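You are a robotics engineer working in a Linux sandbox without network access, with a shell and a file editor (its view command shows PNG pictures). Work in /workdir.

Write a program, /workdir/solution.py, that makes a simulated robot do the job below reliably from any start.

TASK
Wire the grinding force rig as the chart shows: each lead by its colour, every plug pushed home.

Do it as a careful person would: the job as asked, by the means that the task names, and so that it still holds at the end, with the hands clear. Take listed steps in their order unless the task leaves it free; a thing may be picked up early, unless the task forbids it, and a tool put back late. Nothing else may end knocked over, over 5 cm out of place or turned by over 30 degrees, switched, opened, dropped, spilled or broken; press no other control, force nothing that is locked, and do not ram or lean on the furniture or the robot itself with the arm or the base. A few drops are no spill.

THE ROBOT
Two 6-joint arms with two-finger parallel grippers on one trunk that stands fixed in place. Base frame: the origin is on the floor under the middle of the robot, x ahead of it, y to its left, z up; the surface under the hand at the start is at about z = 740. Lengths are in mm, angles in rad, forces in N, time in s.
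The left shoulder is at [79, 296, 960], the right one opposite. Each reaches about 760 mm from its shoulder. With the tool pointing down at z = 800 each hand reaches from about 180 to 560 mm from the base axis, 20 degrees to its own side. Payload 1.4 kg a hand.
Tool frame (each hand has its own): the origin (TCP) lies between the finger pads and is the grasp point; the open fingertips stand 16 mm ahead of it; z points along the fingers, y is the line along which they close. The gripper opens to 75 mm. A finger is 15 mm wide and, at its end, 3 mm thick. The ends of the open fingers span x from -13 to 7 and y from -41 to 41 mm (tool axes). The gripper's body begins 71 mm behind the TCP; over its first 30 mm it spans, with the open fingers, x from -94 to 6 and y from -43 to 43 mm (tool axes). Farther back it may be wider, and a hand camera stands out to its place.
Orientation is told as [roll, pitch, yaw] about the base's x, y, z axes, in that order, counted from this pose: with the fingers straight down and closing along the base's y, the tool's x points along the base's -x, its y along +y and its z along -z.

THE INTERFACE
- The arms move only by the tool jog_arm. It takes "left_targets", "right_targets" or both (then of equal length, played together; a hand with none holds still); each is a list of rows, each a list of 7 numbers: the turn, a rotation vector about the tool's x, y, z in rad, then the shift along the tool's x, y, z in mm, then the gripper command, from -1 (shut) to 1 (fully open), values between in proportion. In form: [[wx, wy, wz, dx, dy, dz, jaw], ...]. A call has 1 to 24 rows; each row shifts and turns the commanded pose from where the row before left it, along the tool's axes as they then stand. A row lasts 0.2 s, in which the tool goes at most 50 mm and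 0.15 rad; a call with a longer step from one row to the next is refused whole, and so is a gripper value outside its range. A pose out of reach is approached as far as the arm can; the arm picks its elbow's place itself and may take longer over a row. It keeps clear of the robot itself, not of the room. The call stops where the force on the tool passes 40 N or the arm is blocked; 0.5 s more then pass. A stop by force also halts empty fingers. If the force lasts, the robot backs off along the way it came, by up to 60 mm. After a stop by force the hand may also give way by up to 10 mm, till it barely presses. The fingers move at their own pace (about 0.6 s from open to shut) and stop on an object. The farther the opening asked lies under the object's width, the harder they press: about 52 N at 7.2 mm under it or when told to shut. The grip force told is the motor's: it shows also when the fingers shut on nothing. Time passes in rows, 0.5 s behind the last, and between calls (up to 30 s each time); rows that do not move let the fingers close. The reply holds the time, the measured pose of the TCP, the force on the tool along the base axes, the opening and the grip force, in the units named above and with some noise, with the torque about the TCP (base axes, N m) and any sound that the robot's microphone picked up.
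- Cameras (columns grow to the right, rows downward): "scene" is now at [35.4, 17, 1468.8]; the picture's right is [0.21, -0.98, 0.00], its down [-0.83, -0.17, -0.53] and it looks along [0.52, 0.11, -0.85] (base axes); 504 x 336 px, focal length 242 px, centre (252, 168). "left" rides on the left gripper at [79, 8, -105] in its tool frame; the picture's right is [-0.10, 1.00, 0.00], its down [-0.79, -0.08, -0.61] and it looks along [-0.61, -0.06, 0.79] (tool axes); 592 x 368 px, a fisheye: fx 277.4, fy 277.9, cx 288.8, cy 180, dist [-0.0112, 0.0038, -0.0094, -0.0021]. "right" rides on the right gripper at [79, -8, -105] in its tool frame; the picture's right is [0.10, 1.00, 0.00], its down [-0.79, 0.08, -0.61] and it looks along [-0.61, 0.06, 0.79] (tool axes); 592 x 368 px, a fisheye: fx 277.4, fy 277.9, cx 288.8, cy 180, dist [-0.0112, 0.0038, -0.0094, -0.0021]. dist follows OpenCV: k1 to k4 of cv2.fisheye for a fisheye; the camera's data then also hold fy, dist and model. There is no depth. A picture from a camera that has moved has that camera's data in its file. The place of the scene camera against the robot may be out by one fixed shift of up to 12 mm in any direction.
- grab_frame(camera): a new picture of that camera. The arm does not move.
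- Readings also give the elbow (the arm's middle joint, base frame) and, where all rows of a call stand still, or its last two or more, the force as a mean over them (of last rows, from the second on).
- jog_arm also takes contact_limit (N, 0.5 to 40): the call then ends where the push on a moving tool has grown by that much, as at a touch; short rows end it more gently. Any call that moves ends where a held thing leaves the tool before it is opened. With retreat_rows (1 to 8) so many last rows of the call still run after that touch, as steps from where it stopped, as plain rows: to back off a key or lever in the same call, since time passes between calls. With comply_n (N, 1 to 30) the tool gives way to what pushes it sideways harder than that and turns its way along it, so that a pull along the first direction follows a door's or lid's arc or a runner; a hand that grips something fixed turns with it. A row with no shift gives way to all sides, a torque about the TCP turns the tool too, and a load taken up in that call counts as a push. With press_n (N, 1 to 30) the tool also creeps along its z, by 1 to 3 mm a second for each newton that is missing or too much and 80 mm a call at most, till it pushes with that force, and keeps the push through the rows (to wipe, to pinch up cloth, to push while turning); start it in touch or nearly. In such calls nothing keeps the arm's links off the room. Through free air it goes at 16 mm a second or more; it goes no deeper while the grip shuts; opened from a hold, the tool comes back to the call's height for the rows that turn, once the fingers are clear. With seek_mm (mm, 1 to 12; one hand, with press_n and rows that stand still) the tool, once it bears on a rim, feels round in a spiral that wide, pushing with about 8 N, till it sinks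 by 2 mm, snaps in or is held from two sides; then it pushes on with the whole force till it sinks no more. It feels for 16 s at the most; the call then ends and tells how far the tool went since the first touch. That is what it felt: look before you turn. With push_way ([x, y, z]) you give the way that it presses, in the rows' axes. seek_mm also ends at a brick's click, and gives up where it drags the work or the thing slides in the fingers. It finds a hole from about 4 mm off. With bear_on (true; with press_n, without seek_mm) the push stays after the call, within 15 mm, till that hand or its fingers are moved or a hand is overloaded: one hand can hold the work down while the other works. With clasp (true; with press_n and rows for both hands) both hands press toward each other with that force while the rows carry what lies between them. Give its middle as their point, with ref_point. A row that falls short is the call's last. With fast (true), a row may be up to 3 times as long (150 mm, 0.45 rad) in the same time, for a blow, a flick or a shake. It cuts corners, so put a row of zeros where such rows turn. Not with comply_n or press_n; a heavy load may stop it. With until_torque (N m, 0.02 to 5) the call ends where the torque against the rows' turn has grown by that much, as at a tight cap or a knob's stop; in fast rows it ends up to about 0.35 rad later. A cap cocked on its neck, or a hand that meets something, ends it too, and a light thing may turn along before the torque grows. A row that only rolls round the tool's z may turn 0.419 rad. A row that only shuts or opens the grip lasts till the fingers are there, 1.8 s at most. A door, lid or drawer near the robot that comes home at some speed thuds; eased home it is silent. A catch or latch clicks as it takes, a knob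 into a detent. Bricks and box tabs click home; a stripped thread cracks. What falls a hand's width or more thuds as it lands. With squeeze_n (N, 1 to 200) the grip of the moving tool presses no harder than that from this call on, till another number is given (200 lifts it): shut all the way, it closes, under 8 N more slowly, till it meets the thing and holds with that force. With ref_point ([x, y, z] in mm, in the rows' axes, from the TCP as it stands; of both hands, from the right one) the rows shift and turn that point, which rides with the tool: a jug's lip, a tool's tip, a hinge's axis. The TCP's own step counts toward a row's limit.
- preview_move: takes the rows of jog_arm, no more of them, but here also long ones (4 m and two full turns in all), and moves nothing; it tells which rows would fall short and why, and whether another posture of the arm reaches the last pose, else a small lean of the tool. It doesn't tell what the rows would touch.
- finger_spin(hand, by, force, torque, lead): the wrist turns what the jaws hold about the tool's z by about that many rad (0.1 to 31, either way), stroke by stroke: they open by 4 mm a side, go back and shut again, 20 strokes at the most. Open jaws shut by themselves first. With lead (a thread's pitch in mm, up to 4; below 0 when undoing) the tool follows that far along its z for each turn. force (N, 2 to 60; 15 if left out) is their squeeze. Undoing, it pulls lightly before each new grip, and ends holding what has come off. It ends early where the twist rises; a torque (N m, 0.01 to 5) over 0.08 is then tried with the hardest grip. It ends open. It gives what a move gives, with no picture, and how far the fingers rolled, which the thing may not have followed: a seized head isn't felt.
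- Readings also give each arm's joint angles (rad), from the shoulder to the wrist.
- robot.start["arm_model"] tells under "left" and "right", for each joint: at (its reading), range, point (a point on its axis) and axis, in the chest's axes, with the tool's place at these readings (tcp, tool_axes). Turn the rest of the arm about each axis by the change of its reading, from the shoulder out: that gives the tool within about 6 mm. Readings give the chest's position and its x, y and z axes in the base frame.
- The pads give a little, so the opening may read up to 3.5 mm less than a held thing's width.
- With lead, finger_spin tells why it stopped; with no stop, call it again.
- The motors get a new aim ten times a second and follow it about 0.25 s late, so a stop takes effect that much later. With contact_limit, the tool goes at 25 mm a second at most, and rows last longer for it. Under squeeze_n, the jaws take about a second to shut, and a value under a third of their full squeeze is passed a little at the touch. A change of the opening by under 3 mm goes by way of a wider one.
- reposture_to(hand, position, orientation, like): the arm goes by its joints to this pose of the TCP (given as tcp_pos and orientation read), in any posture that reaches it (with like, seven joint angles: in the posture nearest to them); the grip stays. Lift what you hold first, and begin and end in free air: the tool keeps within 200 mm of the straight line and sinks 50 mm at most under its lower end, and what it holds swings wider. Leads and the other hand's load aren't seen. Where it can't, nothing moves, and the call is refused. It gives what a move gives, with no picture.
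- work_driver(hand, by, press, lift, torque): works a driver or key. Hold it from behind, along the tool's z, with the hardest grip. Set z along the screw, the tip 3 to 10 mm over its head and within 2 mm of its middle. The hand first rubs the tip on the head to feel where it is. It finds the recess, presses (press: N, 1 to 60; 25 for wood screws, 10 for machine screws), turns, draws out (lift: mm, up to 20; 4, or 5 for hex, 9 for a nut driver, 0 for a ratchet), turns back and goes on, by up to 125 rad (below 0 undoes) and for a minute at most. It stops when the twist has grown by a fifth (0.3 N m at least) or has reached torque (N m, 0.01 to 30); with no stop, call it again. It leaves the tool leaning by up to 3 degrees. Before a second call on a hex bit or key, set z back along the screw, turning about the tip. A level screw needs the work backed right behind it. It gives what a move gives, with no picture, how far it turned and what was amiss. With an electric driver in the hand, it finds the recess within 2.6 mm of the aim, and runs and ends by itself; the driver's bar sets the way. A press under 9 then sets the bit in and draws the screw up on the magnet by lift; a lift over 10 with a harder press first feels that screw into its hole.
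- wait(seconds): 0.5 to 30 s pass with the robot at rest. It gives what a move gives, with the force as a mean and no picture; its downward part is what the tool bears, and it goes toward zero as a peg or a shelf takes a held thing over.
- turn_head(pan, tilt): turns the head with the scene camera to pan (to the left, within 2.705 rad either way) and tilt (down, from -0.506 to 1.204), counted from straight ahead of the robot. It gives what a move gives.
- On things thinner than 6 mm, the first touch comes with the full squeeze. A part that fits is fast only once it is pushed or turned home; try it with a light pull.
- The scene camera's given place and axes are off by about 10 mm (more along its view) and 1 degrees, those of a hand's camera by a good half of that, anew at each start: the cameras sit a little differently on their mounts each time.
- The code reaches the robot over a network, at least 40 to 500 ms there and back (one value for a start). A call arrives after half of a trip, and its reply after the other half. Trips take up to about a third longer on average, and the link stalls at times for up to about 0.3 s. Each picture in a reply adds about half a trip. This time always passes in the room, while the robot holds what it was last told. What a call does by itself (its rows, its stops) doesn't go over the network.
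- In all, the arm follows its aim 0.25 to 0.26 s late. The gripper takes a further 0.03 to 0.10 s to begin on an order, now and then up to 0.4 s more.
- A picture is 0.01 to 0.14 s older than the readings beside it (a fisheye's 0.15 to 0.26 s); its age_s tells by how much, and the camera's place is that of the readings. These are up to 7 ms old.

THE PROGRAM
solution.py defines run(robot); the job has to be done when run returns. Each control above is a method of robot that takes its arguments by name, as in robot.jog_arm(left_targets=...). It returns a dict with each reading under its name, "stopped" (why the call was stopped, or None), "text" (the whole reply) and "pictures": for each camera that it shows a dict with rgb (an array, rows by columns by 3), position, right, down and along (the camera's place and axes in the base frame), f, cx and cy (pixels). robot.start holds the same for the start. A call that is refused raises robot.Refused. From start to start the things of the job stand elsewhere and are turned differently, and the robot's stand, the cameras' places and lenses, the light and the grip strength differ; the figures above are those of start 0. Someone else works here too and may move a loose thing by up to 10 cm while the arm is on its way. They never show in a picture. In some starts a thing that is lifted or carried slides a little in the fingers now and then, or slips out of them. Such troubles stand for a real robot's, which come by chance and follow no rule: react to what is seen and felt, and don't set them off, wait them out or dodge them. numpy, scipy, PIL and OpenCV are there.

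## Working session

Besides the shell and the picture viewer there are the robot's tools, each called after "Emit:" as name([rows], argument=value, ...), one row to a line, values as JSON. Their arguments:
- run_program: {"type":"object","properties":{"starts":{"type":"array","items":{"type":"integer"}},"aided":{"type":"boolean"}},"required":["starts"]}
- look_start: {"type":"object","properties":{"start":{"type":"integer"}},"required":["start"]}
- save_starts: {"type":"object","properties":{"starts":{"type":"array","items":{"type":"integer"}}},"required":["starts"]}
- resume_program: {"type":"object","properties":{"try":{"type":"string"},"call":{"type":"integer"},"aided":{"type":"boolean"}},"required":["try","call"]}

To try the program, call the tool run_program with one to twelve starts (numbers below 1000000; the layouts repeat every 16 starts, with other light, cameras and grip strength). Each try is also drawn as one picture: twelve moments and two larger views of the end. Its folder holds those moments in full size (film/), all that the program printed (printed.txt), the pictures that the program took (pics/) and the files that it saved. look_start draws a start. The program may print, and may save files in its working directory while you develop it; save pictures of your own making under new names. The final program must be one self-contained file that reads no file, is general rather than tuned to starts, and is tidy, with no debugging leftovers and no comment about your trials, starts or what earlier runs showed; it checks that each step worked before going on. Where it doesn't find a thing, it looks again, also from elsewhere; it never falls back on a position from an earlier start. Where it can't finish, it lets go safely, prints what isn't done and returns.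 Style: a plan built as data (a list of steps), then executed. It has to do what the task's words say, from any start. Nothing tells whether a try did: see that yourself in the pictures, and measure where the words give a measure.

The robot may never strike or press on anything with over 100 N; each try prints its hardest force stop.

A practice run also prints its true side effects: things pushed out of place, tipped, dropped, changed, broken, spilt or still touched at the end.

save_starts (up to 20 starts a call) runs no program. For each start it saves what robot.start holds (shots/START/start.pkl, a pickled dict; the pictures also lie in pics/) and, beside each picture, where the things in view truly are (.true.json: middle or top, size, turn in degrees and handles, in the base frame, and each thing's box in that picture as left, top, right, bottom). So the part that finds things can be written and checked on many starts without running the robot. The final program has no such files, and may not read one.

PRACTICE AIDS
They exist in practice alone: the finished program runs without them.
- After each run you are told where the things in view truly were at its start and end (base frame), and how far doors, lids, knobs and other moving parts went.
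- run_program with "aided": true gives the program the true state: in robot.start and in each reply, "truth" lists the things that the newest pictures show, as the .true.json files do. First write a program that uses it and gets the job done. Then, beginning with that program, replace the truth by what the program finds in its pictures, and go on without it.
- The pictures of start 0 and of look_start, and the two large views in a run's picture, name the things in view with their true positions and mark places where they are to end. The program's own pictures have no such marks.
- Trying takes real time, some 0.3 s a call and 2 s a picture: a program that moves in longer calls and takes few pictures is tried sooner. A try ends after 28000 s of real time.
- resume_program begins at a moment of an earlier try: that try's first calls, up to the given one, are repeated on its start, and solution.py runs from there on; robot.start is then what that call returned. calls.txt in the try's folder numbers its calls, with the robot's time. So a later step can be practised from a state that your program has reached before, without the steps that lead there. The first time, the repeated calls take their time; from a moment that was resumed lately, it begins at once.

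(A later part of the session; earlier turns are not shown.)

Emit:
run_program(starts=[16,17,18,19,21,22,23,24,25,26,27,28])

```text
start 16: the program ran to its end; ended at 663 s after 479 calls; force stops 0; side effects: none; picture: runs/028_start16/film.png
truly, at the start (base frame, mm): red lead middle [459.0, 341.0, 742.0]; red plug middle [459.0, 546.0, 746.0], turned 0.0 degrees; red plug middle [459.0, 136.0, 746.0], turned 0.0 degrees; green lead middle [328.0, 187.0, 742.0]; green plug middle [307.0, 390.0, 746.0], turned 4.0 degrees; green plug middle [345.0, -16.0, 746.0], turned 6.0 degrees; blue lead middle [339.0, 290.0, 744.0]; blue plug middle [382.0, 482.0, 746.0], turned 0.0 degrees; blue plug middle [305.0, 99.0, 746.0], turned 6.0 degrees; white lead middle [439.0, -79.0, 750.0]; white plug middle [423.0, 65.0, 746.0], turned 6.0 degrees; white plug middle [454.0, -223.0, 747.0], turned 5.0 degrees; yellow lead middle [452.0, -172.0, 742.0]; yellow plug middle [447.0, -27.0, 746.0], turned 2.0 degrees; yellow plug middle [458.0, -317.0, 746.0], turned 2.0 degrees; amplifier middle [593.0, 143.0, 782.0], turned -86.0 degrees
truly, at the end (base frame, mm): red lead middle [434.0, 308.0, 757.0]; red plug middle [543.0, 435.0, 779.0], turned -90.0 degrees; red plug middle [484.0, 171.0, 779.0], turned 98.0 degrees; green lead middle [430.0, 259.0, 768.0]; green plug middle [539.0, 391.0, 779.0], turned -91.0 degrees; green plug middle [488.0, 126.0, 779.0], turned 97.0 degrees; blue lead middle [404.0, 280.0, 758.0]; blue plug middle [535.0, 346.0, 780.0], turned -93.0 degrees; blue plug middle [482.0, 215.0, 780.0], turned 97.0 degrees; white lead middle [411.0, -10.0, 780.0]; white plug middle [493.0, 56.0, 780.0], turned -83.0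 degrees; white plug middle [480.0, -50.0, 780.0], turned 119.0 degrees; yellow lead middle [411.0, -188.0, 767.0]; yellow plug middle [486.0, -119.0, 780.0], turned -82.0 degrees; yellow plug middle [490.0, -246.0, 779.0], turned 79.0 degrees
TROUBLE connect ('white',) the white plug is not seen where it was
real 1092 cpu 29 pics 100

start 17: the program ran to its end; ended at 691 s after 453 calls; force stops 0; side effects: none; picture: runs/028_start17/film.png
truly, at the start (base frame, mm): red lead middle [427.0, 315.0, 742.0]; red plug middle [432.0, 519.0, 746.0], turned -1.0 degrees; red plug middle [422.0, 110.0, 746.0], turned -1.0 degrees; green lead middle [379.0, 282.0, 742.0]; green plug middle [395.0, 486.0, 746.0], turned -4.0 degrees; green plug middle [364.0, 77.0, 746.0], turned -4.0 degrees; blue lead middle [292.0, 309.0, 742.0]; blue plug middle [285.0, 514.0, 746.0], turned 2.0 degrees; blue plug middle [299.0, 104.0, 746.0], turned 2.0 degrees; white lead middle [438.0, -154.0, 742.0]; white plug middle [418.0, -11.0, 746.0], turned 8.0 degrees; white plug middle [459.0, -298.0, 746.0], turned 8.0 degrees; yellow lead middle [345.0, -163.0, 742.0]; yellow plug middle [335.0, -19.0, 746.0], turned 4.0 degrees; yellow plug middle [355.0, -307.0, 746.0], turned 4.0 degrees; force plate middle [579.0, 374.0, 789.0], turned -110.0 degrees
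truly, at the end (base frame, mm): red lead middle [419.0, 321.0, 758.0]; red plug middle [528.0, 440.0, 780.0], turned -107.0 degrees; red plug middle [467.0, 178.0, 780.0], turned 84.0 degrees; green lead middle [407.0, 277.0, 761.0]; green plug middle [513.0, 398.0, 780.0], turned -108.0 degrees; green plug middle [461.0, 133.0, 780.0], turned 83.0 degrees; blue lead middle [382.0, 298.0, 759.0]; blue plug middle [498.0, 355.0, 780.0], turned -107.0 degrees; blue plug middle [474.0, 221.0, 780.0], turned 85.0 degrees; white lead middle [380.0, -4.0, 770.0]; white plug middle [450.0, 63.0, 780.0], turned -98.0 degrees; white plug middle [461.0, -50.0, 779.0], turned 96.0 degrees; yellow lead middle [408.0, -193.0, 764.0]; yellow plug middle [461.0, -120.0, 779.0], turned -85.0 degrees; yellow plug middle [500.0, -239.0, 779.0], turned 87.0 degrees; worn cup wheel middle [376.0, -890.0, 760.0], turned -90.0 degrees
real 1081 cpu 22 pics 93

start 18: the program ran to its end; ended at 1349 s after 850 calls; force stops 0; side effects: none; picture: runs/028_start18/film.png
truly, at the start (base frame, mm): red lead middle [485.0, 125.0, 742.0]; red plug middle [510.0, 328.0, 746.0], turned -7.0 degrees; red plug middle [460.0, -78.0, 746.0], turned -7.0 degrees; green lead middle [432.0, 111.0, 742.0]; green plug middle [443.0, 316.0, 746.0], turned -3.0 degrees; green plug middle [421.0, -93.0, 746.0], turned -3.0 degrees; blue lead middle [348.0, 86.0, 742.0]; blue plug middle [326.0, 289.0, 746.0], turned 6.0 degrees; blue plug middle [369.0, -118.0, 746.0], turned 6.0 degrees; white lead middle [505.0, -380.0, 742.0]; white plug middle [537.0, -239.0, 746.0], turned -13.0 degrees; white plug middle [472.0, -521.0, 746.0], turned -13.0 degrees; yellow lead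 middle [399.0, -392.0, 742.0]; yellow plug middle [416.0, -248.0, 746.0], turned -7.0 degrees; yellow plug middle [381.0, -536.0, 746.0], turned -7.0 degrees; force plate middle [590.0, 169.0, 789.0], turned -80.0 degrees
truly, at the end (base frame, mm): red lead middle [423.0, 71.0, 758.0]; red plug middle [513.0, 201.0, 780.0], turned -74.0 degrees; red plug middle [520.0, -30.0, 780.0], turned 91.0 degrees; green lead middle [426.0, 27.0, 761.0]; green plug middle [520.0, 157.0, 780.0], turned -79.0 degrees; green plug middle [520.0, -75.0, 780.0], turned 89.0 degrees; blue lead middle [336.0, 86.0, 742.0]; blue plug middle [326.0, 289.0, 746.0], turned 6.0 degrees; blue plug middle [367.0, -114.0, 746.0], turned 15.0 degrees; white lead middle [470.0, -218.0, 773.0]; white plug middle [519.0, -145.0, 780.0], turned -90.0 degrees; white plug middle [568.0, -249.0, 780.0], turned 99.0 degrees; yellow lead middle [336.0, -398.0, 742.0]; yellow plug middle [389.0, -263.0, 746.0], turned -25.0 degrees; yellow plug middle [311.0, -536.0, 746.0], turned -1.0 degrees; heat probe middle [583.0, -438.0, 803.0], turned -79.0 degrees
TROUBLE connect ('yellow',) the yellow plug does not go in
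TROUBLE connect ('yellow',) the yellow plug does not go in
TROUBLE connect ('yellow',) the yellow plug does not go in
Traceback (most recent call last):
  File "solution.py", line 1553, in run
    try: _run(robot)
         ~~~~^^^^^^^
  File "solution.py", line 1527, in run
    job.execute(plan + [Step(job.inspect, (side,), 2) for side in sorted(job.surveyed)])
    ~~~~~~~~~~~^^^^^^^^^^^^^^^^^^^^^^^^^^^^^^^^^^^^^^^^^^^^^^^^^^^^^^^^^^^^^^^^^^^^^^^^^
  File "solution.py", line 1511, in execute
    action(*arguments)
    ~~~~~~^^^^^^^^^^^^
  File "solution.py", line 1472, in connect
    hold = self.take(arm, colour, plug, grasp)
  File "solution.py", line 1244, in take
    self.close_on(arm, spot, grasp, PLUG_WIDTH)
    ~~~~~~~~~~~~~^^^^^^^^^^^^^^^^^^^^^^^^^^^^^^
  File "solution.py", line 1220, in close_on
    if arm.creep(FINGERTIP, goal, down, gaps)[0] > 9:
       ~~~~~~~~~^^^^^^^^^^^^^^^^^^^^^^^^^^^^^
  File "solution.py", line 271, in creep
    if self.play([(self.command[0] + step * min(1.0, 25 / np.linalg.norm(step)), self.command[1])]):
       ~~~~~~~~~^^^^^^^^^^^^^^^^^^^^^^^^^^^^^^^^^^^^^^^^^^^^^^^^^^^^^^^^^^^^^^^^^^^^^^^^^^^^^^^^^^^
  File "solution.py", line 241, in play
    self.take_reply(self.robot.jog_arm(**{self.side + "_targets": rows[first:first + 24]}))
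                    ~~~~~~~~~~~~~~~~~~^^^^^^^^^^^^^^^^^^^^^^^^^^^^^^^^^^^^^^^^^^^^^^^^^^^^
  File "solution.py", line 1544, in jog_arm
    if s.n>850: raise RuntimeError('dev budget')
                ^^^^^^^^^^^^^^^^^^^^^^^^^^^^^^^^
RuntimeError: dev budget
real 2023 cpu 51 pics 156

start 19: the program ran to its end; ended at 669 s after 513 calls; force stops 0; side effects: none; picture: runs/028_start19/film.png
truly, at the start (base frame, mm): red lead middle [442.0, 271.0, 742.0]; red plug middle [450.0, 476.0, 746.0], turned -2.0 degrees; red plug middle [434.0, 67.0, 746.0], turned -2.0 degrees; green lead middle [390.0, 301.0, 742.0]; green plug middle [404.0, 505.0, 746.0], turned -4.0 degrees; green plug middle [376.0, 97.0, 746.0], turned -4.0 degrees; blue lead middle [274.0, 222.0, 742.0]; blue plug middle [241.0, 424.0, 746.0], turned 9.0 degrees; blue plug middle [307.0, 20.0, 746.0], turned 9.0 degrees; white lead middle [339.0, -137.0, 746.0]; white plug middle [358.0, 6.0, 746.0], turned -8.0 degrees; white plug middle [319.0, -281.0, 746.0], turned -8.0 degrees; yellow lead middle [358.0, -255.0, 742.0]; yellow plug middle [356.0, -111.0, 746.0], turned 1.0 degrees; yellow plug middle [359.0, -400.0, 746.0], turned 1.0 degrees; logger middle [521.0, -132.0, 782.0], turned -97.0 degrees
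truly, at the end (base frame, mm): red lead middle [378.0, 239.0, 758.0]; red plug middle [484.0, 359.0, 779.0], turned -78.0 degrees; red plug middle [460.0, 133.0, 779.0], turned 90.0 degrees; green lead middle [378.0, 194.0, 761.0]; green plug middle [489.0, 314.0, 780.0], turned -83.0 degrees; green plug middle [458.0, 88.0, 780.0], turned 88.0 degrees; blue lead middle [370.0, 215.0, 761.0]; blue plug middle [494.0, 269.0, 780.0], turned -82.0 degrees; blue plug middle [463.0, 177.0, 780.0], turned 89.0 degrees; white lead middle [376.0, -20.0, 775.0]; white plug middle [454.0, 17.0, 780.0], turned -90.0 degrees; white plug middle [451.0, -88.0, 780.0], turned 83.0 degrees; yellow lead middle [367.0, -214.0, 766.0]; yellow plug middle [442.0, -157.0, 780.0], turned -93.0 degrees; yellow plug middle [445.0, -270.0, 779.0], turned 79.0 degrees
real 1121 cpu 37 pics 109

start 21: the program ran to its end; ended at 731 s after 516 calls; force stops 1, the hardest at 40 N; side effects: none; picture: runs/028_start21/film.png
truly, at the start (base frame, mm): red lead middle [469.0, 192.0, 742.0]; red plug middle [469.0, 396.0, 746.0], turned 0.0 degrees; red plug middle [469.0, -13.0, 746.0], turned 0.0 degrees; green lead middle [339.0, 17.0, 744.0]; green plug middle [296.0, 213.0, 747.0], turned 19.0 degrees; green plug middle [366.0, -184.0, 746.0], turned 11.0 degrees; blue lead middle [366.0, 200.0, 742.0]; blue plug middle [407.0, 397.0, 746.0], turned -10.0 degrees; blue plug middle [296.0, 9.0, 746.0], turned -20.0 degrees; white lead middle [496.0, -350.0, 742.0]; white plug middle [485.0, -205.0, 746.0], turned 5.0 degrees; white plug middle [508.0, -494.0, 746.0], turned 5.0 degrees; yellow lead middle [355.0, -251.0, 742.0]; yellow plug middle [320.0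, -110.0, 746.0], turned 14.0 degrees; yellow plug middle [389.0, -391.0, 746.0], turned 14.0 degrees; force plate middle [599.0, 230.0, 789.0], turned -82.0 degrees
truly, at the end (base frame, mm): red lead middle [423.0, 127.0, 757.0]; red plug middle [523.0, 265.0, 779.0], turned -76.0 degrees; red plug middle [491.0, 2.0, 780.0], turned 97.0 degrees; green lead middle [428.0, 80.0, 764.0]; green plug middle [529.0, 221.0, 779.0], turned -78.0 degrees; green plug middle [496.0, -43.0, 780.0], turned 93.0 degrees; blue lead middle [406.0, 107.0, 758.0]; blue plug middle [535.0, 176.0, 780.0], turned -80.0 degrees; blue plug middle [487.0, 47.0, 779.0], turned 99.0 degrees; white lead middle [443.0, -193.0, 768.0]; white plug middle [503.0, -113.0, 779.0], turned -80.0 degrees; white plug middle [524.0, -223.0, 780.0], turned 96.0 degrees; yellow lead middle [456.0, -358.0, 767.0]; yellow plug middle [530.0, -293.0, 780.0], turned -83.0 degrees; yellow plug middle [537.0, -402.0, 779.0], turned 89.0 degrees
real 1174 cpu 38 pics 105

start 22: the program ran to its end; ended at 1054 s after 850 calls; force stops 0; side effects: fr yellow is still touched; picture: runs/028_start22/film.png
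truly, at the start (base frame, mm): red lead middle [431.0, 126.0, 742.0]; red plug middle [437.0, 331.0, 746.0], turned -2.0 degrees; red plug middle [425.0, -78.0, 746.0], turned -2.0 degrees; green lead middle [302.0, 29.0, 743.0]; green plug middle [360.0, 222.0, 749.0], turned 18.0 degrees; green plug middle [244.0, -163.0, 746.0], turned -17.0 degrees; blue lead middle [340.0, 201.0, 743.0]; blue plug middle [382.0, 395.0, 746.0], turned -7.0 degrees; blue plug middle [345.0, 14.0, 747.0], turned 17.0 degrees; white lead middle [416.0, -351.0, 742.0]; white plug middle [418.0, -207.0, 746.0], turned 0.0 degrees; white plug middle [414.0, -496.0, 746.0], turned -1.0 degrees; yellow lead middle [419.0, -356.0, 744.0]; yellow plug middle [367.0, -220.0, 746.0], turned 16.0 degrees; yellow plug middle [477.0, -490.0, 746.0], turned 21.0 degrees; logger middle [505.0, -238.0, 782.0], turned -91.0 degrees
truly, at the end (base frame, mm): red lead middle [380.0, 135.0, 758.0]; red plug middle [490.0, 269.0, 779.0], turned -67.0 degrees; red plug middle [449.0, 23.0, 780.0], turned 95.0 degrees; green lead middle [389.0, 92.0, 762.0]; green plug middle [504.0, 226.0, 780.0], turned -70.0 degrees; green plug middle [451.0, -22.0, 780.0], turned 95.0 degrees; blue lead middle [378.0, 125.0, 759.0]; blue plug middle [518.0, 184.0, 779.0], turned -68.0 degrees; blue plug middle [446.0, 68.0, 780.0], turned 96.0 degrees; white lead middle [373.0, -174.0, 768.0]; white plug middle [455.0, -93.0, 780.0], turned -82.0 degrees; white plug middle [428.0, -207.0, 780.0], turned 93.0 degrees; yellow lead middle [329.0, -389.0, 762.0]; yellow plug middle [335.0, -298.0, 753.0], turned -105.0 degrees; yellow plug middle [429.0, -398.0, 780.0], turned -101.0 degrees; heat probe middle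 [494.0, -398.0, 803.0], turned -89.0 degrees
ect ('white',) the fingers do not get down to the bench
TROUBLE connect ('white',) the fingers do not get down to the bench
TROUBLE connect ('white',) the fingers do not get down to the bench
TROUBLE connect ('white',) the fingers do not get down to the bench
TROUBLE connect ('white',) the fingers do not get down to the bench
TROUBLE connect ('white',) the fingers do not get down to the bench
TROUBLE connect ('white',) the fingers do not get down to the bench
TROUBLE connect ('yellow',) the fingers do not get down to the bench
TROUBLE connect ('yellow',) the fingers do not get down to the bench
TROUBLE connect ('yellow',) the fingers do not get down to the bench
TROUBLE connect ('yellow',) the right arm was stopped: stopped in row 6 (right hand): the arm was blocked (arm near the robot's body); the commanded pose is now the measured one
TROUBLE connect ('white',) the fingers missed the white lead
Traceback (most recent call last):
  File "solution.py", line 1553, in run
    try: _run(robot)
         ~~~~^^^^^^^
  File "solution.py", line 1527, in run
    job.execute(plan + [Step(job.inspect, (side,), 2) for side in sorted(job.surveyed)])
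    ~~~~~~~~~~~^^^^^^^^^^^^^^^^^^^^^^^^^^^^^^^^^^^^^^^^^^^^^^^^^^^^^^^^^^^^^^^^^^^^^^^^^
  File "solution.py", line 1511, in execute
    action(*arguments)
    ~~~~~~^^^^^^^^^^^^
  File "solution.py", line 1481, in connect
    self.shift(arm, bench, colour, plug)
    ~~~~~~~~~~^^^^^^^^^^^^^^^^^^^^^^^^^^
  File "solution.py", line 1339, in shift
    self.put_down(arm, new, laid, height, low=True)
    ~~~~~~~~~~~~~^^^^^^^^^^^^^^^^^^^^^^^^^^^^^^^^^^
  File "solution.py", line 1001, in put_down
    arm.go(grasp_pose(spot, grasp, 3), step=12)
    ~~~~~~^^^^^^^^^^^^^^^^^^^^^^^^^^^^^^^^^^^^^
  File "solution.py", line 259, in go
    if self.trace(targets + targets[-1:] * rest, step):
       ~~~~~~~~~~^^^^^^^^^^^^^^^^^^^^^^^^^^^^^^^^^^^^^
  File "solution.py", line 253, in trace
    return self.play([self.chain.forward(q)[:2] for q in targets], step)
           ~~~~~~~~~^^^^^^^^^^^^^^^^^^^^^^^^^^^^^^^^^^^^^^^^^^^^^^^^^^^^
  File "solution.py", line 241, in play
    self.take_reply(self.robot.jog_arm(**{self.side + "_targets": rows[first:first + 24]}))
                    ~~~~~~~~~~~~~~~~~~^^^^^^^^^^^^^^^^^^^^^^^^^^^^^^^^^^^^^^^^^^^^^^^^^^^^
  File "solution.py", line 1544, in jog_arm
    if s.n>850: raise RuntimeError('dev budget')
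                ^^^^^^^^^^^^^^^^^^^^^^^^^^^^^^^^
RuntimeError: dev budget
real 1639 cpu 87 pics 182

start 23: the program ran to its end; ended at 1049 s after 850 calls; force stops 0; side effects: fr yellow a is still touched; picture: runs/028_start23/film.png
truly, at the start (base frame, mm): red lead middle [463.0, 225.0, 742.0]; red plug middle [470.0, 430.0, 746.0], turned -2.0 degrees; red plug middle [455.0, 20.0, 746.0], turned -2.0 degrees; green lead middle [421.0, 200.0, 742.0]; green plug middle [421.0, 405.0, 746.0], turned 0.0 degrees; green plug middle [421.0, -5.0, 746.0], turned 0.0 degrees; blue lead middle [373.0, 102.0, 742.0]; blue plug middle [384.0, 306.0, 746.0], turned -3.0 degrees; blue plug middle [363.0, -103.0, 746.0], turned -3.0 degrees; white lead middle [485.0, -306.0, 742.0]; white plug middle [470.0, -162.0, 746.0], turned 6.0 degrees; white plug middle [500.0, -450.0, 746.0], turned 6.0 degrees; yellow lead middle [434.0, -244.0, 742.0]; yellow plug middle [424.0, -99.0, 746.0], turned 4.0 degrees; yellow plug middle [444.0, -388.0, 746.0], turned 4.0 degrees; logger middle [575.0, -179.0, 782.0], turned -91.0 degrees
truly, at the end (base frame, mm): red lead middle [410.0, 162.0, 758.0]; red plug middle [486.0, 297.0, 779.0], turned -76.0 degrees; red plug middle [512.0, 58.0, 780.0], turned 96.0 degrees; green lead middle [421.0, 200.0, 742.0]; green plug middle [421.0, 405.0, 746.0], turned 0.0 degrees; green plug middle [421.0, -5.0, 746.0], turned 1.0 degrees; blue lead middle [373.0, 102.0, 742.0]; blue plug middle [384.0, 306.0, 746.0], turned -3.0 degrees; blue plug middle [363.0, -103.0, 746.0], turned -3.0 degrees; white lead middle [455.0, -127.0, 756.0]; white plug middle [512.0, -17.0, 747.0], turned -44.0 degrees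; white plug middle [517.0, -158.0, 780.0], turned 102.0 degrees; yellow lead middle [429.0, -307.0, 767.0]; yellow plug middle [506.0, -256.0, 783.0], turned -55.0 degrees; yellow plug middle [500.0, -317.0, 780.0], turned 78.0 degrees; heat probe middle [563.0, -336.0, 803.0], turned -107.0 degrees
TROUBLE connect ('white',) there is no way to lay the white plug free
TROUBLE connect ('white',) there is no way to lay the white plug free
TROUBLE connect ('white',) there is no way to lay the white plug free
TROUBLE connect ('white',) there is no way to lay the white plug free
TROUBLE connect ('yellow',) socket HEAT of the logger is not where it was
TROUBLE connect ('yellow',) socket HEAT of the logger is not where it was
TROUBLE connect ('yellow',) the yellow plug does not go in
Traceback (most recent call last):
  File "solution.py", line 1553, in run
    try: _run(robot)
         ~~~~^^^^^^^
  File "solution.py", line 1527, in run
    job.execute(plan + [Step(job.inspect, (side,), 2) for side in sorted(job.surveyed)])
    ~~~~~~~~~~~^^^^^^^^^^^^^^^^^^^^^^^^^^^^^^^^^^^^^^^^^^^^^^^^^^^^^^^^^^^^^^^^^^^^^^^^^
  File "solution.py", line 1511, in execute
    action(*arguments)
    ~~~~~~^^^^^^^^^^^^
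  File "solution.py", line 1473, in connect
    self.plug_in(arm, hold, colour, socket)
    ~~~~~~~~~~~~^^^^^^^^^^^^^^^^^^^^^^^^^^^
  File "solution.py", line 1427, in plug_in
    if self.push_home(arm, hold, point + aside * rightward(yaw) + above * UP, yaw, roll):
       ~~~~~~~~~~~~~~^^^^^^^^^^^^^^^^^^^^^^^^^^^^^^^^^^^^^^^^^^^^^^^^^^^^^^^^^^^^^^^^^^^
  File "solution.py", line 1390, in push_home
    short, aside = arm.creep(hold.tip, point, inward, (26, 17, 11, 7.5, 4.5))
                   ~~~~~~~~~^^^^^^^^^^^^^^^^^^^^^^^^^^^^^^^^^^^^^^^^^^^^^^^^^
  File "solution.py", line 271, in creep
    if self.play([(self.command[0] + step * min(1.0, 25 / np.linalg.norm(step)), self.command[1])]):
       ~~~~~~~~~^^^^^^^^^^^^^^^^^^^^^^^^^^^^^^^^^^^^^^^^^^^^^^^^^^^^^^^^^^^^^^^^^^^^^^^^^^^^^^^^^^^
  File "solution.py", line 241, in play
    self.take_reply(self.robot.jog_arm(**{self.side + "_targets": rows[first:first + 24]}))
                    ~~~~~~~~~~~~~~~~~~^^^^^^^^^^^^^^^^^^^^^^^^^^^^^^^^^^^^^^^^^^^^^^^^^^^^
  File "solution.py", line 1544, in jog_arm
    if s.n>850: raise RuntimeError('dev budget')
                ^^^^^^^^^^^^^^^^^^^^^^^^^^^^^^^^
RuntimeError: dev budget
real 1862 cpu 94 pics 207

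start 24: the program ran to its end; ended at 1238 s after 850 calls; force stops 1, the hardest at 40 N; side effects: fr blue a is still touched; picture: runs/028_start24/film.png
truly, at the start (base frame, mm): red lead middle [425.0, 214.0, 742.0]; red plug middle [432.0, 419.0, 746.0], turned -2.0 degrees; red plug middle [417.0, 10.0, 746.0], turned -2.0 degrees; green lead middle [389.0, 137.0, 742.0]; green plug middle [381.0, 341.0, 746.0], turned 2.0 degrees; green plug middle [397.0, -68.0, 746.0], turned 2.0 degrees; blue lead middle [310.0, 71.0, 742.0]; blue plug middle [308.0, 276.0, 746.0], turned 1.0 degrees; blue plug middle [312.0, -134.0, 746.0], turned 0.0 degrees; white lead middle [431.0, -297.0, 742.0]; white plug middle [425.0, -152.0, 746.0], turned 2.0 degrees; white plug middle [436.0, -442.0, 746.0], turned 2.0 degrees; yellow lead middle [339.0, -280.0, 742.0]; yellow plug middle [367.0, -138.0, 746.0], turned -11.0 degrees; yellow plug middle [310.0, -422.0, 746.0], turned -11.0 degrees; logger middle [556.0, -230.0, 782.0], turned -87.0 degrees
truly, at the end (base frame, mm): red lead middle [373.0, 139.0, 758.0]; red plug middle [440.0, 283.0, 780.0], turned -73.0 degrees; red plug middle [481.0, 31.0, 779.0], turned 93.0 degrees; green lead middle [375.0, 96.0, 759.0]; green plug middle [449.0, 238.0, 779.0], turned -72.0 degrees; green plug middle [480.0, -14.0, 779.0], turned 92.0 degrees; blue lead middle [306.0, 72.0, 748.0]; blue plug middle [431.0, 197.0, 769.0], turned -88.0 degrees; blue plug middle [308.0, -116.0, 746.0], turned 17.0 degrees; white lead middle [405.0, -159.0, 770.0]; white plug middle [478.0, -84.0, 779.0], turned -90.0 degrees; white plug middle [479.0, -198.0, 780.0], turned 94.0 degrees; yellow lead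 middle [421.0, -354.0, 768.0]; yellow plug middle [481.0, -268.0, 779.0], turned -83.0 degrees; yellow plug middle [502.0, -405.0, 780.0], turned 98.0 degrees; force plate middle [518.0, 253.0, 789.0], turned -78.0 degrees
TROUBLE connect ('blue',) the blue plug does not go in
TROUBLE connect ('blue',) the blue plug does not go in
TROUBLE connect ('blue',) the blue plug does not go in
Traceback (most recent call last):
  File "solution.py", line 1553, in run
    try: _run(robot)
         ~~~~^^^^^^^
  File "solution.py", line 1527, in run
    job.execute(plan + [Step(job.inspect, (side,), 2) for side in sorted(job.surveyed)])
    ~~~~~~~~~~~^^^^^^^^^^^^^^^^^^^^^^^^^^^^^^^^^^^^^^^^^^^^^^^^^^^^^^^^^^^^^^^^^^^^^^^^^
  File "solution.py", line 1511, in execute
    action(*arguments)
    ~~~~~~^^^^^^^^^^^^
  File "solution.py", line 1473, in connect
    self.plug_in(arm, hold, colour, socket)
    ~~~~~~~~~~~~^^^^^^^^^^^^^^^^^^^^^^^^^^^
  File "solution.py", line 1423, in plug_in
    point, hold = self.sight_socket(arm, hold, socket, roll, 42)
                  ~~~~~~~~~~~~~~~~~^^^^^^^^^^^^^^^^^^^^^^^^^^^^^
  File "solution.py", line 1352, in sight_socket
    self.travel(arm, hold.pose(goal - (gap + 6) * heading(yaw), yaw, roll), hold, rest=0)
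    ~~~~~~~~~~~^^^^^^^^^^^^^^^^^^^^^^^^^^^^^^^^^^^^^^^^^^^^^^^^^^^^^^^^^^^^^^^^^^^^^^^^^^
  File "solution.py", line 985, in travel
    arm.go(*way, rest=rest, step=15 if low else 25 if laden else 40)
    ~~~~~~^^^^^^^^^^^^^^^^^^^^^^^^^^^^^^^^^^^^^^^^^^^^^^^^^^^^^^^^^^
  File "solution.py", line 259, in go
    if self.trace(targets + targets[-1:] * rest, step):
       ~~~~~~~~~~^^^^^^^^^^^^^^^^^^^^^^^^^^^^^^^^^^^^^
  File "solution.py", line 253, in trace
    return self.play([self.chain.forward(q)[:2] for q in targets], step)
           ~~~~~~~~~^^^^^^^^^^^^^^^^^^^^^^^^^^^^^^^^^^^^^^^^^^^^^^^^^^^^
  File "solution.py", line 241, in play
    self.take_reply(self.robot.jog_arm(**{self.side + "_targets": rows[first:first + 24]}))
                    ~~~~~~~~~~~~~~~~~~^^^^^^^^^^^^^^^^^^^^^^^^^^^^^^^^^^^^^^^^^^^^^^^^^^^^
  File "solution.py", line 1544, in jog_arm
    if s.n>850: raise RuntimeError('dev budget')
                ^^^^^^^^^^^^^^^^^^^^^^^^^^^^^^^^
RuntimeError: dev budget
real 2138 cpu 39 pics 145

start 25: the program ran to its end; ended at 647 s after 527 calls; force stops 0; side effects: none; picture: runs/028_start25/film.png
truly, at the start (base frame, mm): red lead middle [440.0, 238.0, 742.0]; red plug middle [429.0, 442.0, 746.0], turned 3.0 degrees; red plug middle [450.0, 33.0, 746.0], turned 3.0 degrees; green lead middle [289.0, 149.0, 742.0]; green plug middle [263.0, 352.0, 746.0], turned 7.0 degrees; green plug middle [314.0, -54.0, 746.0], turned 7.0 degrees; blue lead middle [348.0, 265.0, 742.0]; blue plug middle [305.0, 466.0, 746.0], turned 12.0 degrees; blue plug middle [390.0, 65.0, 746.0], turned 12.0 degrees; white lead middle [422.0, -195.0, 742.0]; white plug middle [413.0, -51.0, 746.0], turned 4.0 degrees; white plug middle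 [432.0, -339.0, 746.0], turned 4.0 degrees; yellow lead middle [403.0, -282.0, 742.0]; yellow plug middle [361.0, -143.0, 746.0], turned 17.0 degrees; yellow plug middle [444.0, -420.0, 746.0], turned 16.0 degrees; logger middle [520.0, -135.0, 782.0], turned -92.0 degrees
truly, at the end (base frame, mm): red lead middle [393.0, 239.0, 759.0]; red plug middle [507.0, 367.0, 780.0], turned -68.0 degrees; red plug middle [463.0, 135.0, 780.0], turned 91.0 degrees; green lead middle [399.0, 198.0, 765.0]; green plug middle [522.0, 324.0, 779.0], turned -67.0 degrees; green plug middle [462.0, 90.0, 780.0], turned 92.0 degrees; blue lead middle [395.0, 227.0, 759.0]; blue plug middle [536.0, 282.0, 780.0], turned -70.0 degrees; blue plug middle [463.0, 180.0, 780.0], turned 93.0 degrees; white lead middle [377.0, -44.0, 769.0]; white plug middle [462.0, 19.0, 780.0], turned -85.0 degrees; white plug middle [446.0, -98.0, 780.0], turned 88.0 degrees; yellow lead middle [383.0, -246.0, 768.0]; yellow plug middle [443.0, -167.0, 780.0], turned -89.0 degrees; yellow plug middle [467.0, -307.0, 779.0], turned 82.0 degrees
TROUBLE connect ('white',) the white plug is not seen where it was
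real 1154 cpu 34 pics 116

start 26: the program ran to its end; ended at 629 s after 527 calls; force stops 0; side effects: none; picture: runs/028_start26/film.png
truly, at the start (base frame, mm): red lead middle [448.0, 226.0, 744.0]; red plug middle [448.0, 432.0, 746.0], turned -6.0 degrees; red plug middle [457.0, 21.0, 746.0], turned 0.0 degrees; green lead middle [454.0, 316.0, 742.0]; green plug middle [495.0, 516.0, 746.0], turned -10.0 degrees; green plug middle [423.0, 115.0, 746.0], turned -10.0 degrees; blue lead middle [295.0, 154.0, 742.0]; blue plug middle [296.0, 358.0, 746.0], turned 1.0 degrees; blue plug middle [262.0, -49.0, 746.0], turned -17.0 degrees; white lead middle [354.0, -152.0, 742.0]; white plug middle [350.0, -7.0, 746.0], turned 2.0 degrees; white plug middle [357.0, -297.0, 746.0], turned 1.0 degrees; yellow lead middle [303.0, -80.0, 742.0]; yellow plug middle [304.0, 65.0, 746.0], turned 0.0 degrees; yellow plug middle [302.0, -224.0, 746.0], turned 0.0 degrees; amplifier middle [603.0, 77.0, 782.0], turned -87.0 degrees
truly, at the end (base frame, mm): red lead middle [436.0, 232.0, 759.0]; red plug middle [535.0, 371.0, 779.0], turned -84.0 degrees; red plug middle [496.0, 106.0, 779.0], turned 97.0 degrees; green lead middle [433.0, 197.0, 758.0]; green plug middle [534.0, 326.0, 779.0], turned -82.0 degrees; green plug middle [498.0, 62.0, 779.0], turned 97.0 degrees; blue lead middle [409.0, 210.0, 759.0]; blue plug middle [535.0, 281.0, 779.0], turned -83.0 degrees; blue plug middle [493.0, 151.0, 780.0], turned 96.0 degrees; white lead middle [451.0, -85.0, 769.0]; white plug middle [502.0, -9.0, 780.0], turned -88.0 degrees; white plug middle [544.0, -115.0, 780.0], turned 93.0 degrees; yellow lead middle [467.0, -245.0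, 769.0]; yellow plug middle [546.0, -185.0, 780.0], turned -85.0 degrees; yellow plug middle [547.0, -291.0, 780.0], turned 95.0 degrees
real 1089 cpu 34 pics 111

start 27: the program ran to its end; ended at 747 s after 487 calls; force stops 0; side effects: none; picture: runs/028_start27/film.png
truly, at the start (base frame, mm): red lead middle [488.0, 279.0, 742.0]; red plug middle [504.0, 483.0, 746.0], turned -5.0 degrees; red plug middle [472.0, 75.0, 746.0], turned -5.0 degrees; green lead middle [380.0, 244.0, 742.0]; green plug middle [432.0, 442.0, 746.0], turned -15.0 degrees; green plug middle [346.0, 45.0, 746.0], turned -3.0 degrees; blue lead middle [322.0, 171.0, 742.0]; blue plug middle [319.0, 376.0, 746.0], turned 1.0 degrees; blue plug middle [325.0, -34.0, 746.0], turned 1.0 degrees; white lead middle [473.0, -140.0, 742.0]; white plug middle [457.0, 4.0, 746.0], turned 6.0 degrees; white plug middle [489.0, -284.0, 746.0], turned 6.0 degrees; yellow lead middle [336.0, -178.0, 742.0]; yellow plug middle [375.0, -38.0, 746.0], turned -16.0 degrees; yellow plug middle [296.0, -317.0, 746.0], turned -16.0 degrees; force plate middle [596.0, 332.0, 789.0], turned -76.0 degrees
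truly, at the end (base frame, mm): red lead middle [419.0, 220.0, 757.0]; red plug middle [517.0, 359.0, 780.0], turned -69.0 degrees; red plug middle [494.0, 105.0, 780.0], turned 101.0 degrees; green lead middle [427.0, 175.0, 761.0]; green plug middle [528.0, 315.0, 779.0], turned -73.0 degrees; green plug middle [501.0, 61.0, 780.0], turned 100.0 degrees; blue lead middle [409.0, 196.0, 760.0]; blue plug middle [539.0, 272.0, 780.0], turned -74.0 degrees; blue plug middle [488.0, 150.0, 780.0], turned 100.0 degrees; white lead middle [443.0, -74.0, 764.0]; white plug middle [512.0, -8.0, 779.0], turned -75.0 degrees; white plug middle [526.0, -102.0, 779.0], turned 92.0 degrees; yellow lead middle [453.0, -238.0, 767.0]; yellow plug middle [518.0, -172.0, 779.0], turned -92.0 degrees; yellow plug middle [539.0, -294.0, 779.0], turned 87.0 degrees
real 1157 cpu 27 pics 102

start 28: the program ran to its end; ended at 661 s after 521 calls; force stops 0; side effects: none; picture: runs/028_start28/film.png
truly, at the start (base frame, mm): red lead middle [482.0, 223.0, 742.0]; red plug middle [501.0, 427.0, 746.0], turned -5.0 degrees; red plug middle [464.0, 19.0, 746.0], turned -5.0 degrees; green lead middle [399.0, 138.0, 742.0]; green plug middle [326.0, 325.0, 746.0], turned 24.0 degrees; green plug middle [435.0, -63.0, 746.0], turned 6.0 degrees; blue lead middle [394.0, 247.0, 744.0]; blue plug middle [400.0, 450.0, 746.0], turned -4.0 degrees; blue plug middle [376.0, 43.0, 746.0], turned -8.0 degrees; white lead middle [472.0, -335.0, 742.0]; white plug middle [460.0, -191.0, 746.0], turned 5.0 degrees; white plug middle [484.0, -479.0, 746.0], turned 5.0 degrees; yellow lead middle [334.0, -269.0, 742.0]; yellow plug middle [321.0, -124.0, 746.0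], turned 5.0 degrees; yellow plug middle [346.0, -413.0, 746.0], turned 5.0 degrees; logger middle [590.0, -239.0, 782.0], turned -87.0 degrees
truly, at the end (base frame, mm): red lead middle [408.0, 119.0, 759.0]; red plug middle [515.0, 248.0, 780.0], turned -73.0 degrees; red plug middle [485.0, 17.0, 780.0], turned 95.0 degrees; green lead middle [414.0, 80.0, 765.0]; green plug middle [528.0, 205.0, 780.0], turned -75.0 degrees; green plug middle [488.0, -28.0, 780.0], turned 93.0 degrees; blue lead middle [406.0, 100.0, 760.0]; blue plug middle [540.0, 162.0, 780.0], turned -72.0 degrees; blue plug middle [481.0, 62.0, 780.0], turned 94.0 degrees; white lead middle [428.0, -173.0, 771.0]; white plug middle [493.0, -98.0, 779.0], turned -85.0 degrees; white plug middle [513.0, -209.0, 780.0], turned 96.0 degrees; yellow lead middle [444.0, -330.0, 766.0]; yellow plug middle [517.0, -278.0, 779.0], turned -82.0 degrees; yellow plug middle [529.0, -377.0, 779.0], turned 73.0 degrees
real 1177 cpu 37 pics 107
```

```bash
cd /workdir; cp -r src src_v3; grep -n -m1 -A75 "^yellow" runs/028_start18/trace.txt | cut -c1-170; head -8 runs/028_start18/trace.txt | cut -c1-400
```

```text
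140:yellow ('logger', 'HEAT') [ 394.24 -238.54  746.  ] 88 0.74169147 call 413 pic 101
141-   clutter [np.int64(0), np.int64(0), np.int64(0)] 37.126656 False
142-   near 4.5 -0.6 0.1 0.7747559
143-   down [0.67 0.57 1.86] -2.5 [-0.9, -2.6, 8.0] [-2.52  1.56 -9.96]
144-   hold -0.25 0.5 3.02
145-   hold 0.5 0.0 2.49
146-   ring score 0.56
147-   ring [-0.    0.01 -1.46] [-0.51 -1.5   0.  ]
148-   hold -0.25 -0.25 1.85
149-   ring score 0.51
150-   ring [-0.06  0.18 -0.62] [-1.02  1.01  0.  ]
151-   before [-4.18  0.38 -0.14] 11.8
152-   in [ 2.48 -0.15  0.1 ] 11.8
153-   push 6 [ 6.09 -0.46  1.68] 11.8
154-   push 8.5 [ 7.91 -0.29  2.02] 11.8
155-   push 10.5 [ 9.4  -0.74  2.85] 11.8
156-   push 12 [10.36 -0.83  2.97] 11.8
157-   rest [7.21 1.23 1.33] 11.8
158-   out [4.24 3.85 2.  ] 11.8
159-   hold 0.0 0.0 2.23
160-   ring score 0.53
161-   ring [-0.03  0.08  1.14] [1.16 0.37 0.  ]
162-   before [-3.53  0.37  0.4 ] 11.8
163-   in [ 0.58 -0.5  -2.71] 11.8
164-   push 6 [ 4.6  -0.37  0.04] 11.8
165-   push 8.5 [ 6.97 -0.63  0.75] 11.8
166-   push 10.5 [ 8.24 -0.59  1.18] 11.8
167-   push 12 [ 9.13 -0.88  1.2 ] 11.8
168-   rest [6.21 0.96 0.09] 11.8
169-   out [ 1.16  3.45 -0.09] 11.8
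170-   hold 0.0 0.0 2.1
171-   ring score 0.57
172-   ring [-0.01  0.03  1.06] [1.01 0.42 0.  ]
173-   before [-2.88  0.6   0.96] 11.8
174-   in [ 0.02 -0.53 -2.83] 11.8
175-   push 6 [ 3.32 -0.43 -1.6 ] 11.8
176-   push 8.5 [ 5.6  -0.96 -0.56] 11.8
177-   push 10.5 [ 7.08 -1.14 -0.29] 11.8
178-   push 12 [ 8.05 -1.22 -0.11] 11.8
179-   rest [ 4.67  0.93 -1.5 ] 11.8
180-   out [-18.78  -2.77 -15.59] 11.8
181-   hold 0.75 0.0 1.97
182-   ring score 0.5
183-   ring [-0.04  0.11  0.98] [1.06 0.1  0.  ]
184-   before [-4.14  0.63  0.58] 11.8
185-   in [-0.92 -0.63 -1.26] 11.8
186-   push 6 [ 3.32 -0.53  2.67] 11.8
187-   push 8.5 [ 5.43 -1.13  3.26] 11.8
188-   push 10.5 [ 6.54 -1.04  3.62] 11.8
189-   push 12 [ 7.74 -1.14  3.93] 11.8
190-   rest [4.18 1.05 1.6 ] 11.8
191-   out [1.41 3.52 2.65] 11.8
192-   hold -0.5 0.0 2.2
193-   ring score 0.49
194-   ring [-0.06  0.16  0.1 ] [0.15 0.1  0.  ]
195-   before [-4.59  0.71  0.5 ] 11.8
196-   in [-0.12 -1.53 -0.63] 11.8
197-   push 6 [ 3.62 -1.49  2.25] 11.8
198-   push 8.5 [ 5.26 -2.42  1.25] 11.8
199-   push 10.5 [ 6.29 -2.78  1.74] 11.8
200-   push 12 [ 7.34 -2.43  2.16] 11.8
201-   rest [ 3.88 -0.06  0.78] 11.8
202-   out [1.   2.43 0.95] 11.8
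203-   hold 1.0 0.0 2.06
204-   ring score 0.56
205-   ring [-0.01  0.02  0.03] [-0.03  0.02  0.  ]
206-   before [-3.89  0.81  0.68] 11.8
207-   in [ 0.38 -0.09 -0.95] 11.8
208-   push 6 [3.89 1.84 2.2 ] 11.8
209-   push 8.5 [5.42 0.89 2.61] 11.8
210-   push 10.5 [6.9  0.89 3.01] 11.8
211-   push 12 [7.66 0.77 3.16] 11.8
212-   rest [3.94 3.05 1.98] 11.8
213-   out [1.24 5.54 2.03] 11.8
214-connect yellow: the yellow plug does not go in
215-yellow ('logger', 'HEAT') [ 393.84 -240.3   746.  ] 90 0.75025517 call 549 pic 117
left 9 15 [0.16 0.32 0.4  0.45] {'force plate': array([533.1 , 157.97,   0.16]), 'amplifier': array([530.83, -67.17,  -0.02])}
{'red': [([457.0, -80.0], -96, 0.71), ([508.0, 324.0], 83, 0.6)], 'green': [([441.0, 312.0], 85, 0.65)], 'blue': [([366.0, -120.0], -83, 0.76), ([324.0, 285.0], 95, 0.72)], 'white': [], 'yellow': []}
right 11 27 [0.26 0.59 0.72 1.01] {'force plate': array([533.1 , 157.97,   0.16]), 'amplifier': array([533.16, -64.8 ,  -0.01]), 'logger': array([ 582.59, -279.05,    0.08]), 'heat probe': array([ 532.58, -447.51,   -0.  ])}
{'red': [([457.0, -80.0], -96, 0.71), ([508.0, 324.0], 83, 0.6)], 'green': [([420.0, -91.0], -93, 0.73), ([441.0, 312.0], 85, 0.65)], 'blue': [([368.0, -115.0], -83, 0.75), ([324.0, 285.0], 95, 0.72)], 'white': [([473.0, -524.0], -102, 0.81), ([537.0, -240.0], 76, 0.79)], 'yellow': [([380.0, -537.0], -98, 0.73), ([414.0, -246.0], 84, 0.72)]}
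white ('logger', 'FORCE') [ 470.81 -521.86  746.  ] -102 0.84280807 call 56 pic 26
   clutter [np.int64(0), np.int64(0), np.int64(0)] 1200.0 False
   near 7.9 0.3 1.4 0.6634286
   down [ 2.14 -0.61  1.77] -2.5 [1.0, 0.9, 4.1] [-1.52  0.86 -7.69]
```

```bash
cd /workdir && grep -n -m1 -A60 "^blue" runs/028_start24/trace.txt | cut -c1-170; head -8 runs/028_start24/trace.txt | cut -c1-400
```

```text
161:blue ('force plate', 'Z') [306.94 271.53 746.  ] 79 0.7620577 call 389 pic 85
162-   clutter [np.int64(0), np.int64(0), np.int64(0)] 34.965897 False
163-   near 7.1 -3.6 0.3 0.74923676
164-   down [ 0.22 -0.04  3.42] -2.5 [-3.8, -3.2, 16.1] [ -1.71   5.32 -13.57]
165-   hold -0.25 0.5 2.05
166-   hold -0.25 -0.25 1.79
167-   ring score 0.44
168-   ring [0.   0.04 0.91] [0.85 1.82 0.  ]
169-   hold 0.0 0.25 2.15
170-   ring score 0.48
171-   ring [0.  0.  0.6] [0.62 0.07 0.  ]
172-   before [-4.97  0.7   0.06] 11.7
173-   in [ 0.64 -0.55  0.12] 11.7
174-   push 6 [ 3.07 -0.55  1.6 ] 11.7
175-   push 8.5 [ 5.07 -0.9   2.4 ] 11.7
176-   push 10.5 [ 6.7  -1.21  2.61] 11.7
177-   push 12 [ 7.77 -1.37  2.76] 11.7
178-   rest [4.23 0.36 0.29] 11.7
179-   out [-14.96   0.6   -6.6 ] 11.7
180-   hold 0.0 0.0 2.08
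181-   ring score 0.47
182-   ring [0.   0.   0.62] [0.67 0.15 0.  ]
183-   before [-4.3  -0.09 -0.19] 11.7
184-   in [ 0.16 -0.54  0.13] 11.7
185-   push 6 [ 2.56 -0.82  1.39] 11.7
186-   push 8.5 [ 4.66 -0.98  2.39] 11.7
187-   push 10.5 [ 6.3  -1.21  2.5 ] 11.7
188-   push 12 [ 7.58 -1.2   2.9 ] 11.7
189-   rest [ 3.5  -0.14  0.04] 11.7
190-   out [-6.89  1.22 -1.82] 11.7
191-   hold 0.0 0.0 2.09
192-   ring score 0.46
193-   ring [-0.   -0.    0.09] [ 0.09 -0.08  0.  ]
194-   before [-5.46 -0.31 -0.56] 11.7
195-   in [-0.58 -0.38 -1.23] 11.7
196-   push 6 [ 1.82 -0.82  0.21] 11.7
197-   push 8.5 [ 4.75 -0.9   1.12] 11.7
198-   push 10.5 [ 6.14 -1.    1.4 ] 11.7
199-   push 12 [ 7.35 -1.02  1.56] 11.7
200-   rest [ 3.46 -0.64 -1.32] 11.7
201-   out [-15.91   1.18  -7.96] 11.7
202-   hold 0.0 0.0 2.15
203-   ring score 0.5
204-   ring [ 0.   -0.    1.02] [ 1.05 -0.11  0.  ]
205-   before [-4.15  0.63  0.21] 11.7
206-   in [-1.72  0.06 -0.61] 11.7
207-   push 6 [ 1.65 -0.62  2.36] 11.7
208-   push 8.5 [ 4.03 -1.24  2.9 ] 11.7
209-   push 10.5 [ 5.31 -1.41  3.28] 11.7
210-   push 12 [ 6.87 -1.4   3.53] 11.7
211-   rest [ 2.92 -0.49  1.36] 11.7
212-   out [1.42 1.88 1.94] 11.7
213-   hold 0.25 0.0 2.1
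214-   ring score 0.5
215-   ring [-0.    0.    0.53] [0.55 0.05 0.  ]
216-   before [-3.75  0.88 -0.  ] 11.7
217-   in [-1.82 -0.28 -1.28] 11.7
218-   push 6 [ 1.14 -2.46  0.95] 11.7
219-   push 8.5 [ 3.61 -2.79  1.82] 11.7
220-   push 10.5 [ 4.8  -2.93  2.04] 11.7
221-   push 12 [ 6.83 -2.97  2.07] 11.7
left 10 17 [0.24 0.49 0.53 0.65] {'force plate': array([463.12, 241.12,   0.21]), 'amplifier': array([496.44,  -5.21,  -0.02])}
{'red': [([419.0, 8.0], -90, 0.72), ([428.0, 416.0], 90, 0.7)], 'green': [([379.0, 335.0], 93, 0.63), ([399.0, -70.0], -87, 0.62)], 'blue': [([315.0, -138.0], -90, 0.72), ([307.0, 265.0], 91, 0.64)], 'white': [], 'yellow': [([370.0, -145.0], 79, 0.67)]}
right 11 22 [0.35 1.02 1.28 1.67] {'force plate': array([463.12, 241.12,   0.21]), 'amplifier': array([492.81,  -3.62,  -0.03]), 'logger': array([ 493.12, -231.6 ,    0.04]), 'heat probe': array([ 514.64, -403.16,    0.  ])}
{'red': [([415.0, 10.0], -93, 0.76), ([428.0, 416.0], 90, 0.7)], 'green': [([395.0, -64.0], -88, 0.69), ([379.0, 335.0], 93, 0.63)], 'blue': [([310.0, -129.0], -90, 0.76), ([307.0, 265.0], 91, 0.64)], 'white': [([422.0, -157.0], 93, 0.78), ([432.0, -443.0], -86, 0.56)], 'yellow': [([307.0, -421.0], -102, 0.79), ([365.0, -136.0], 78, 0.77)]}
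white ('logger', 'FORCE') [ 432.21 -441.4   746.  ] -89 0.8258187 call 58 pic 27
   clutter [np.int64(0), np.int64(0), np.int64(0)] 1200.0 False
   near 4.8 1.7 2.0 0.6175472
   down [ 0.1  -0.35 -0.09] -2.5 [0.2, -0.3, 4.2] [-3.4  -0.07 -6.13]
```

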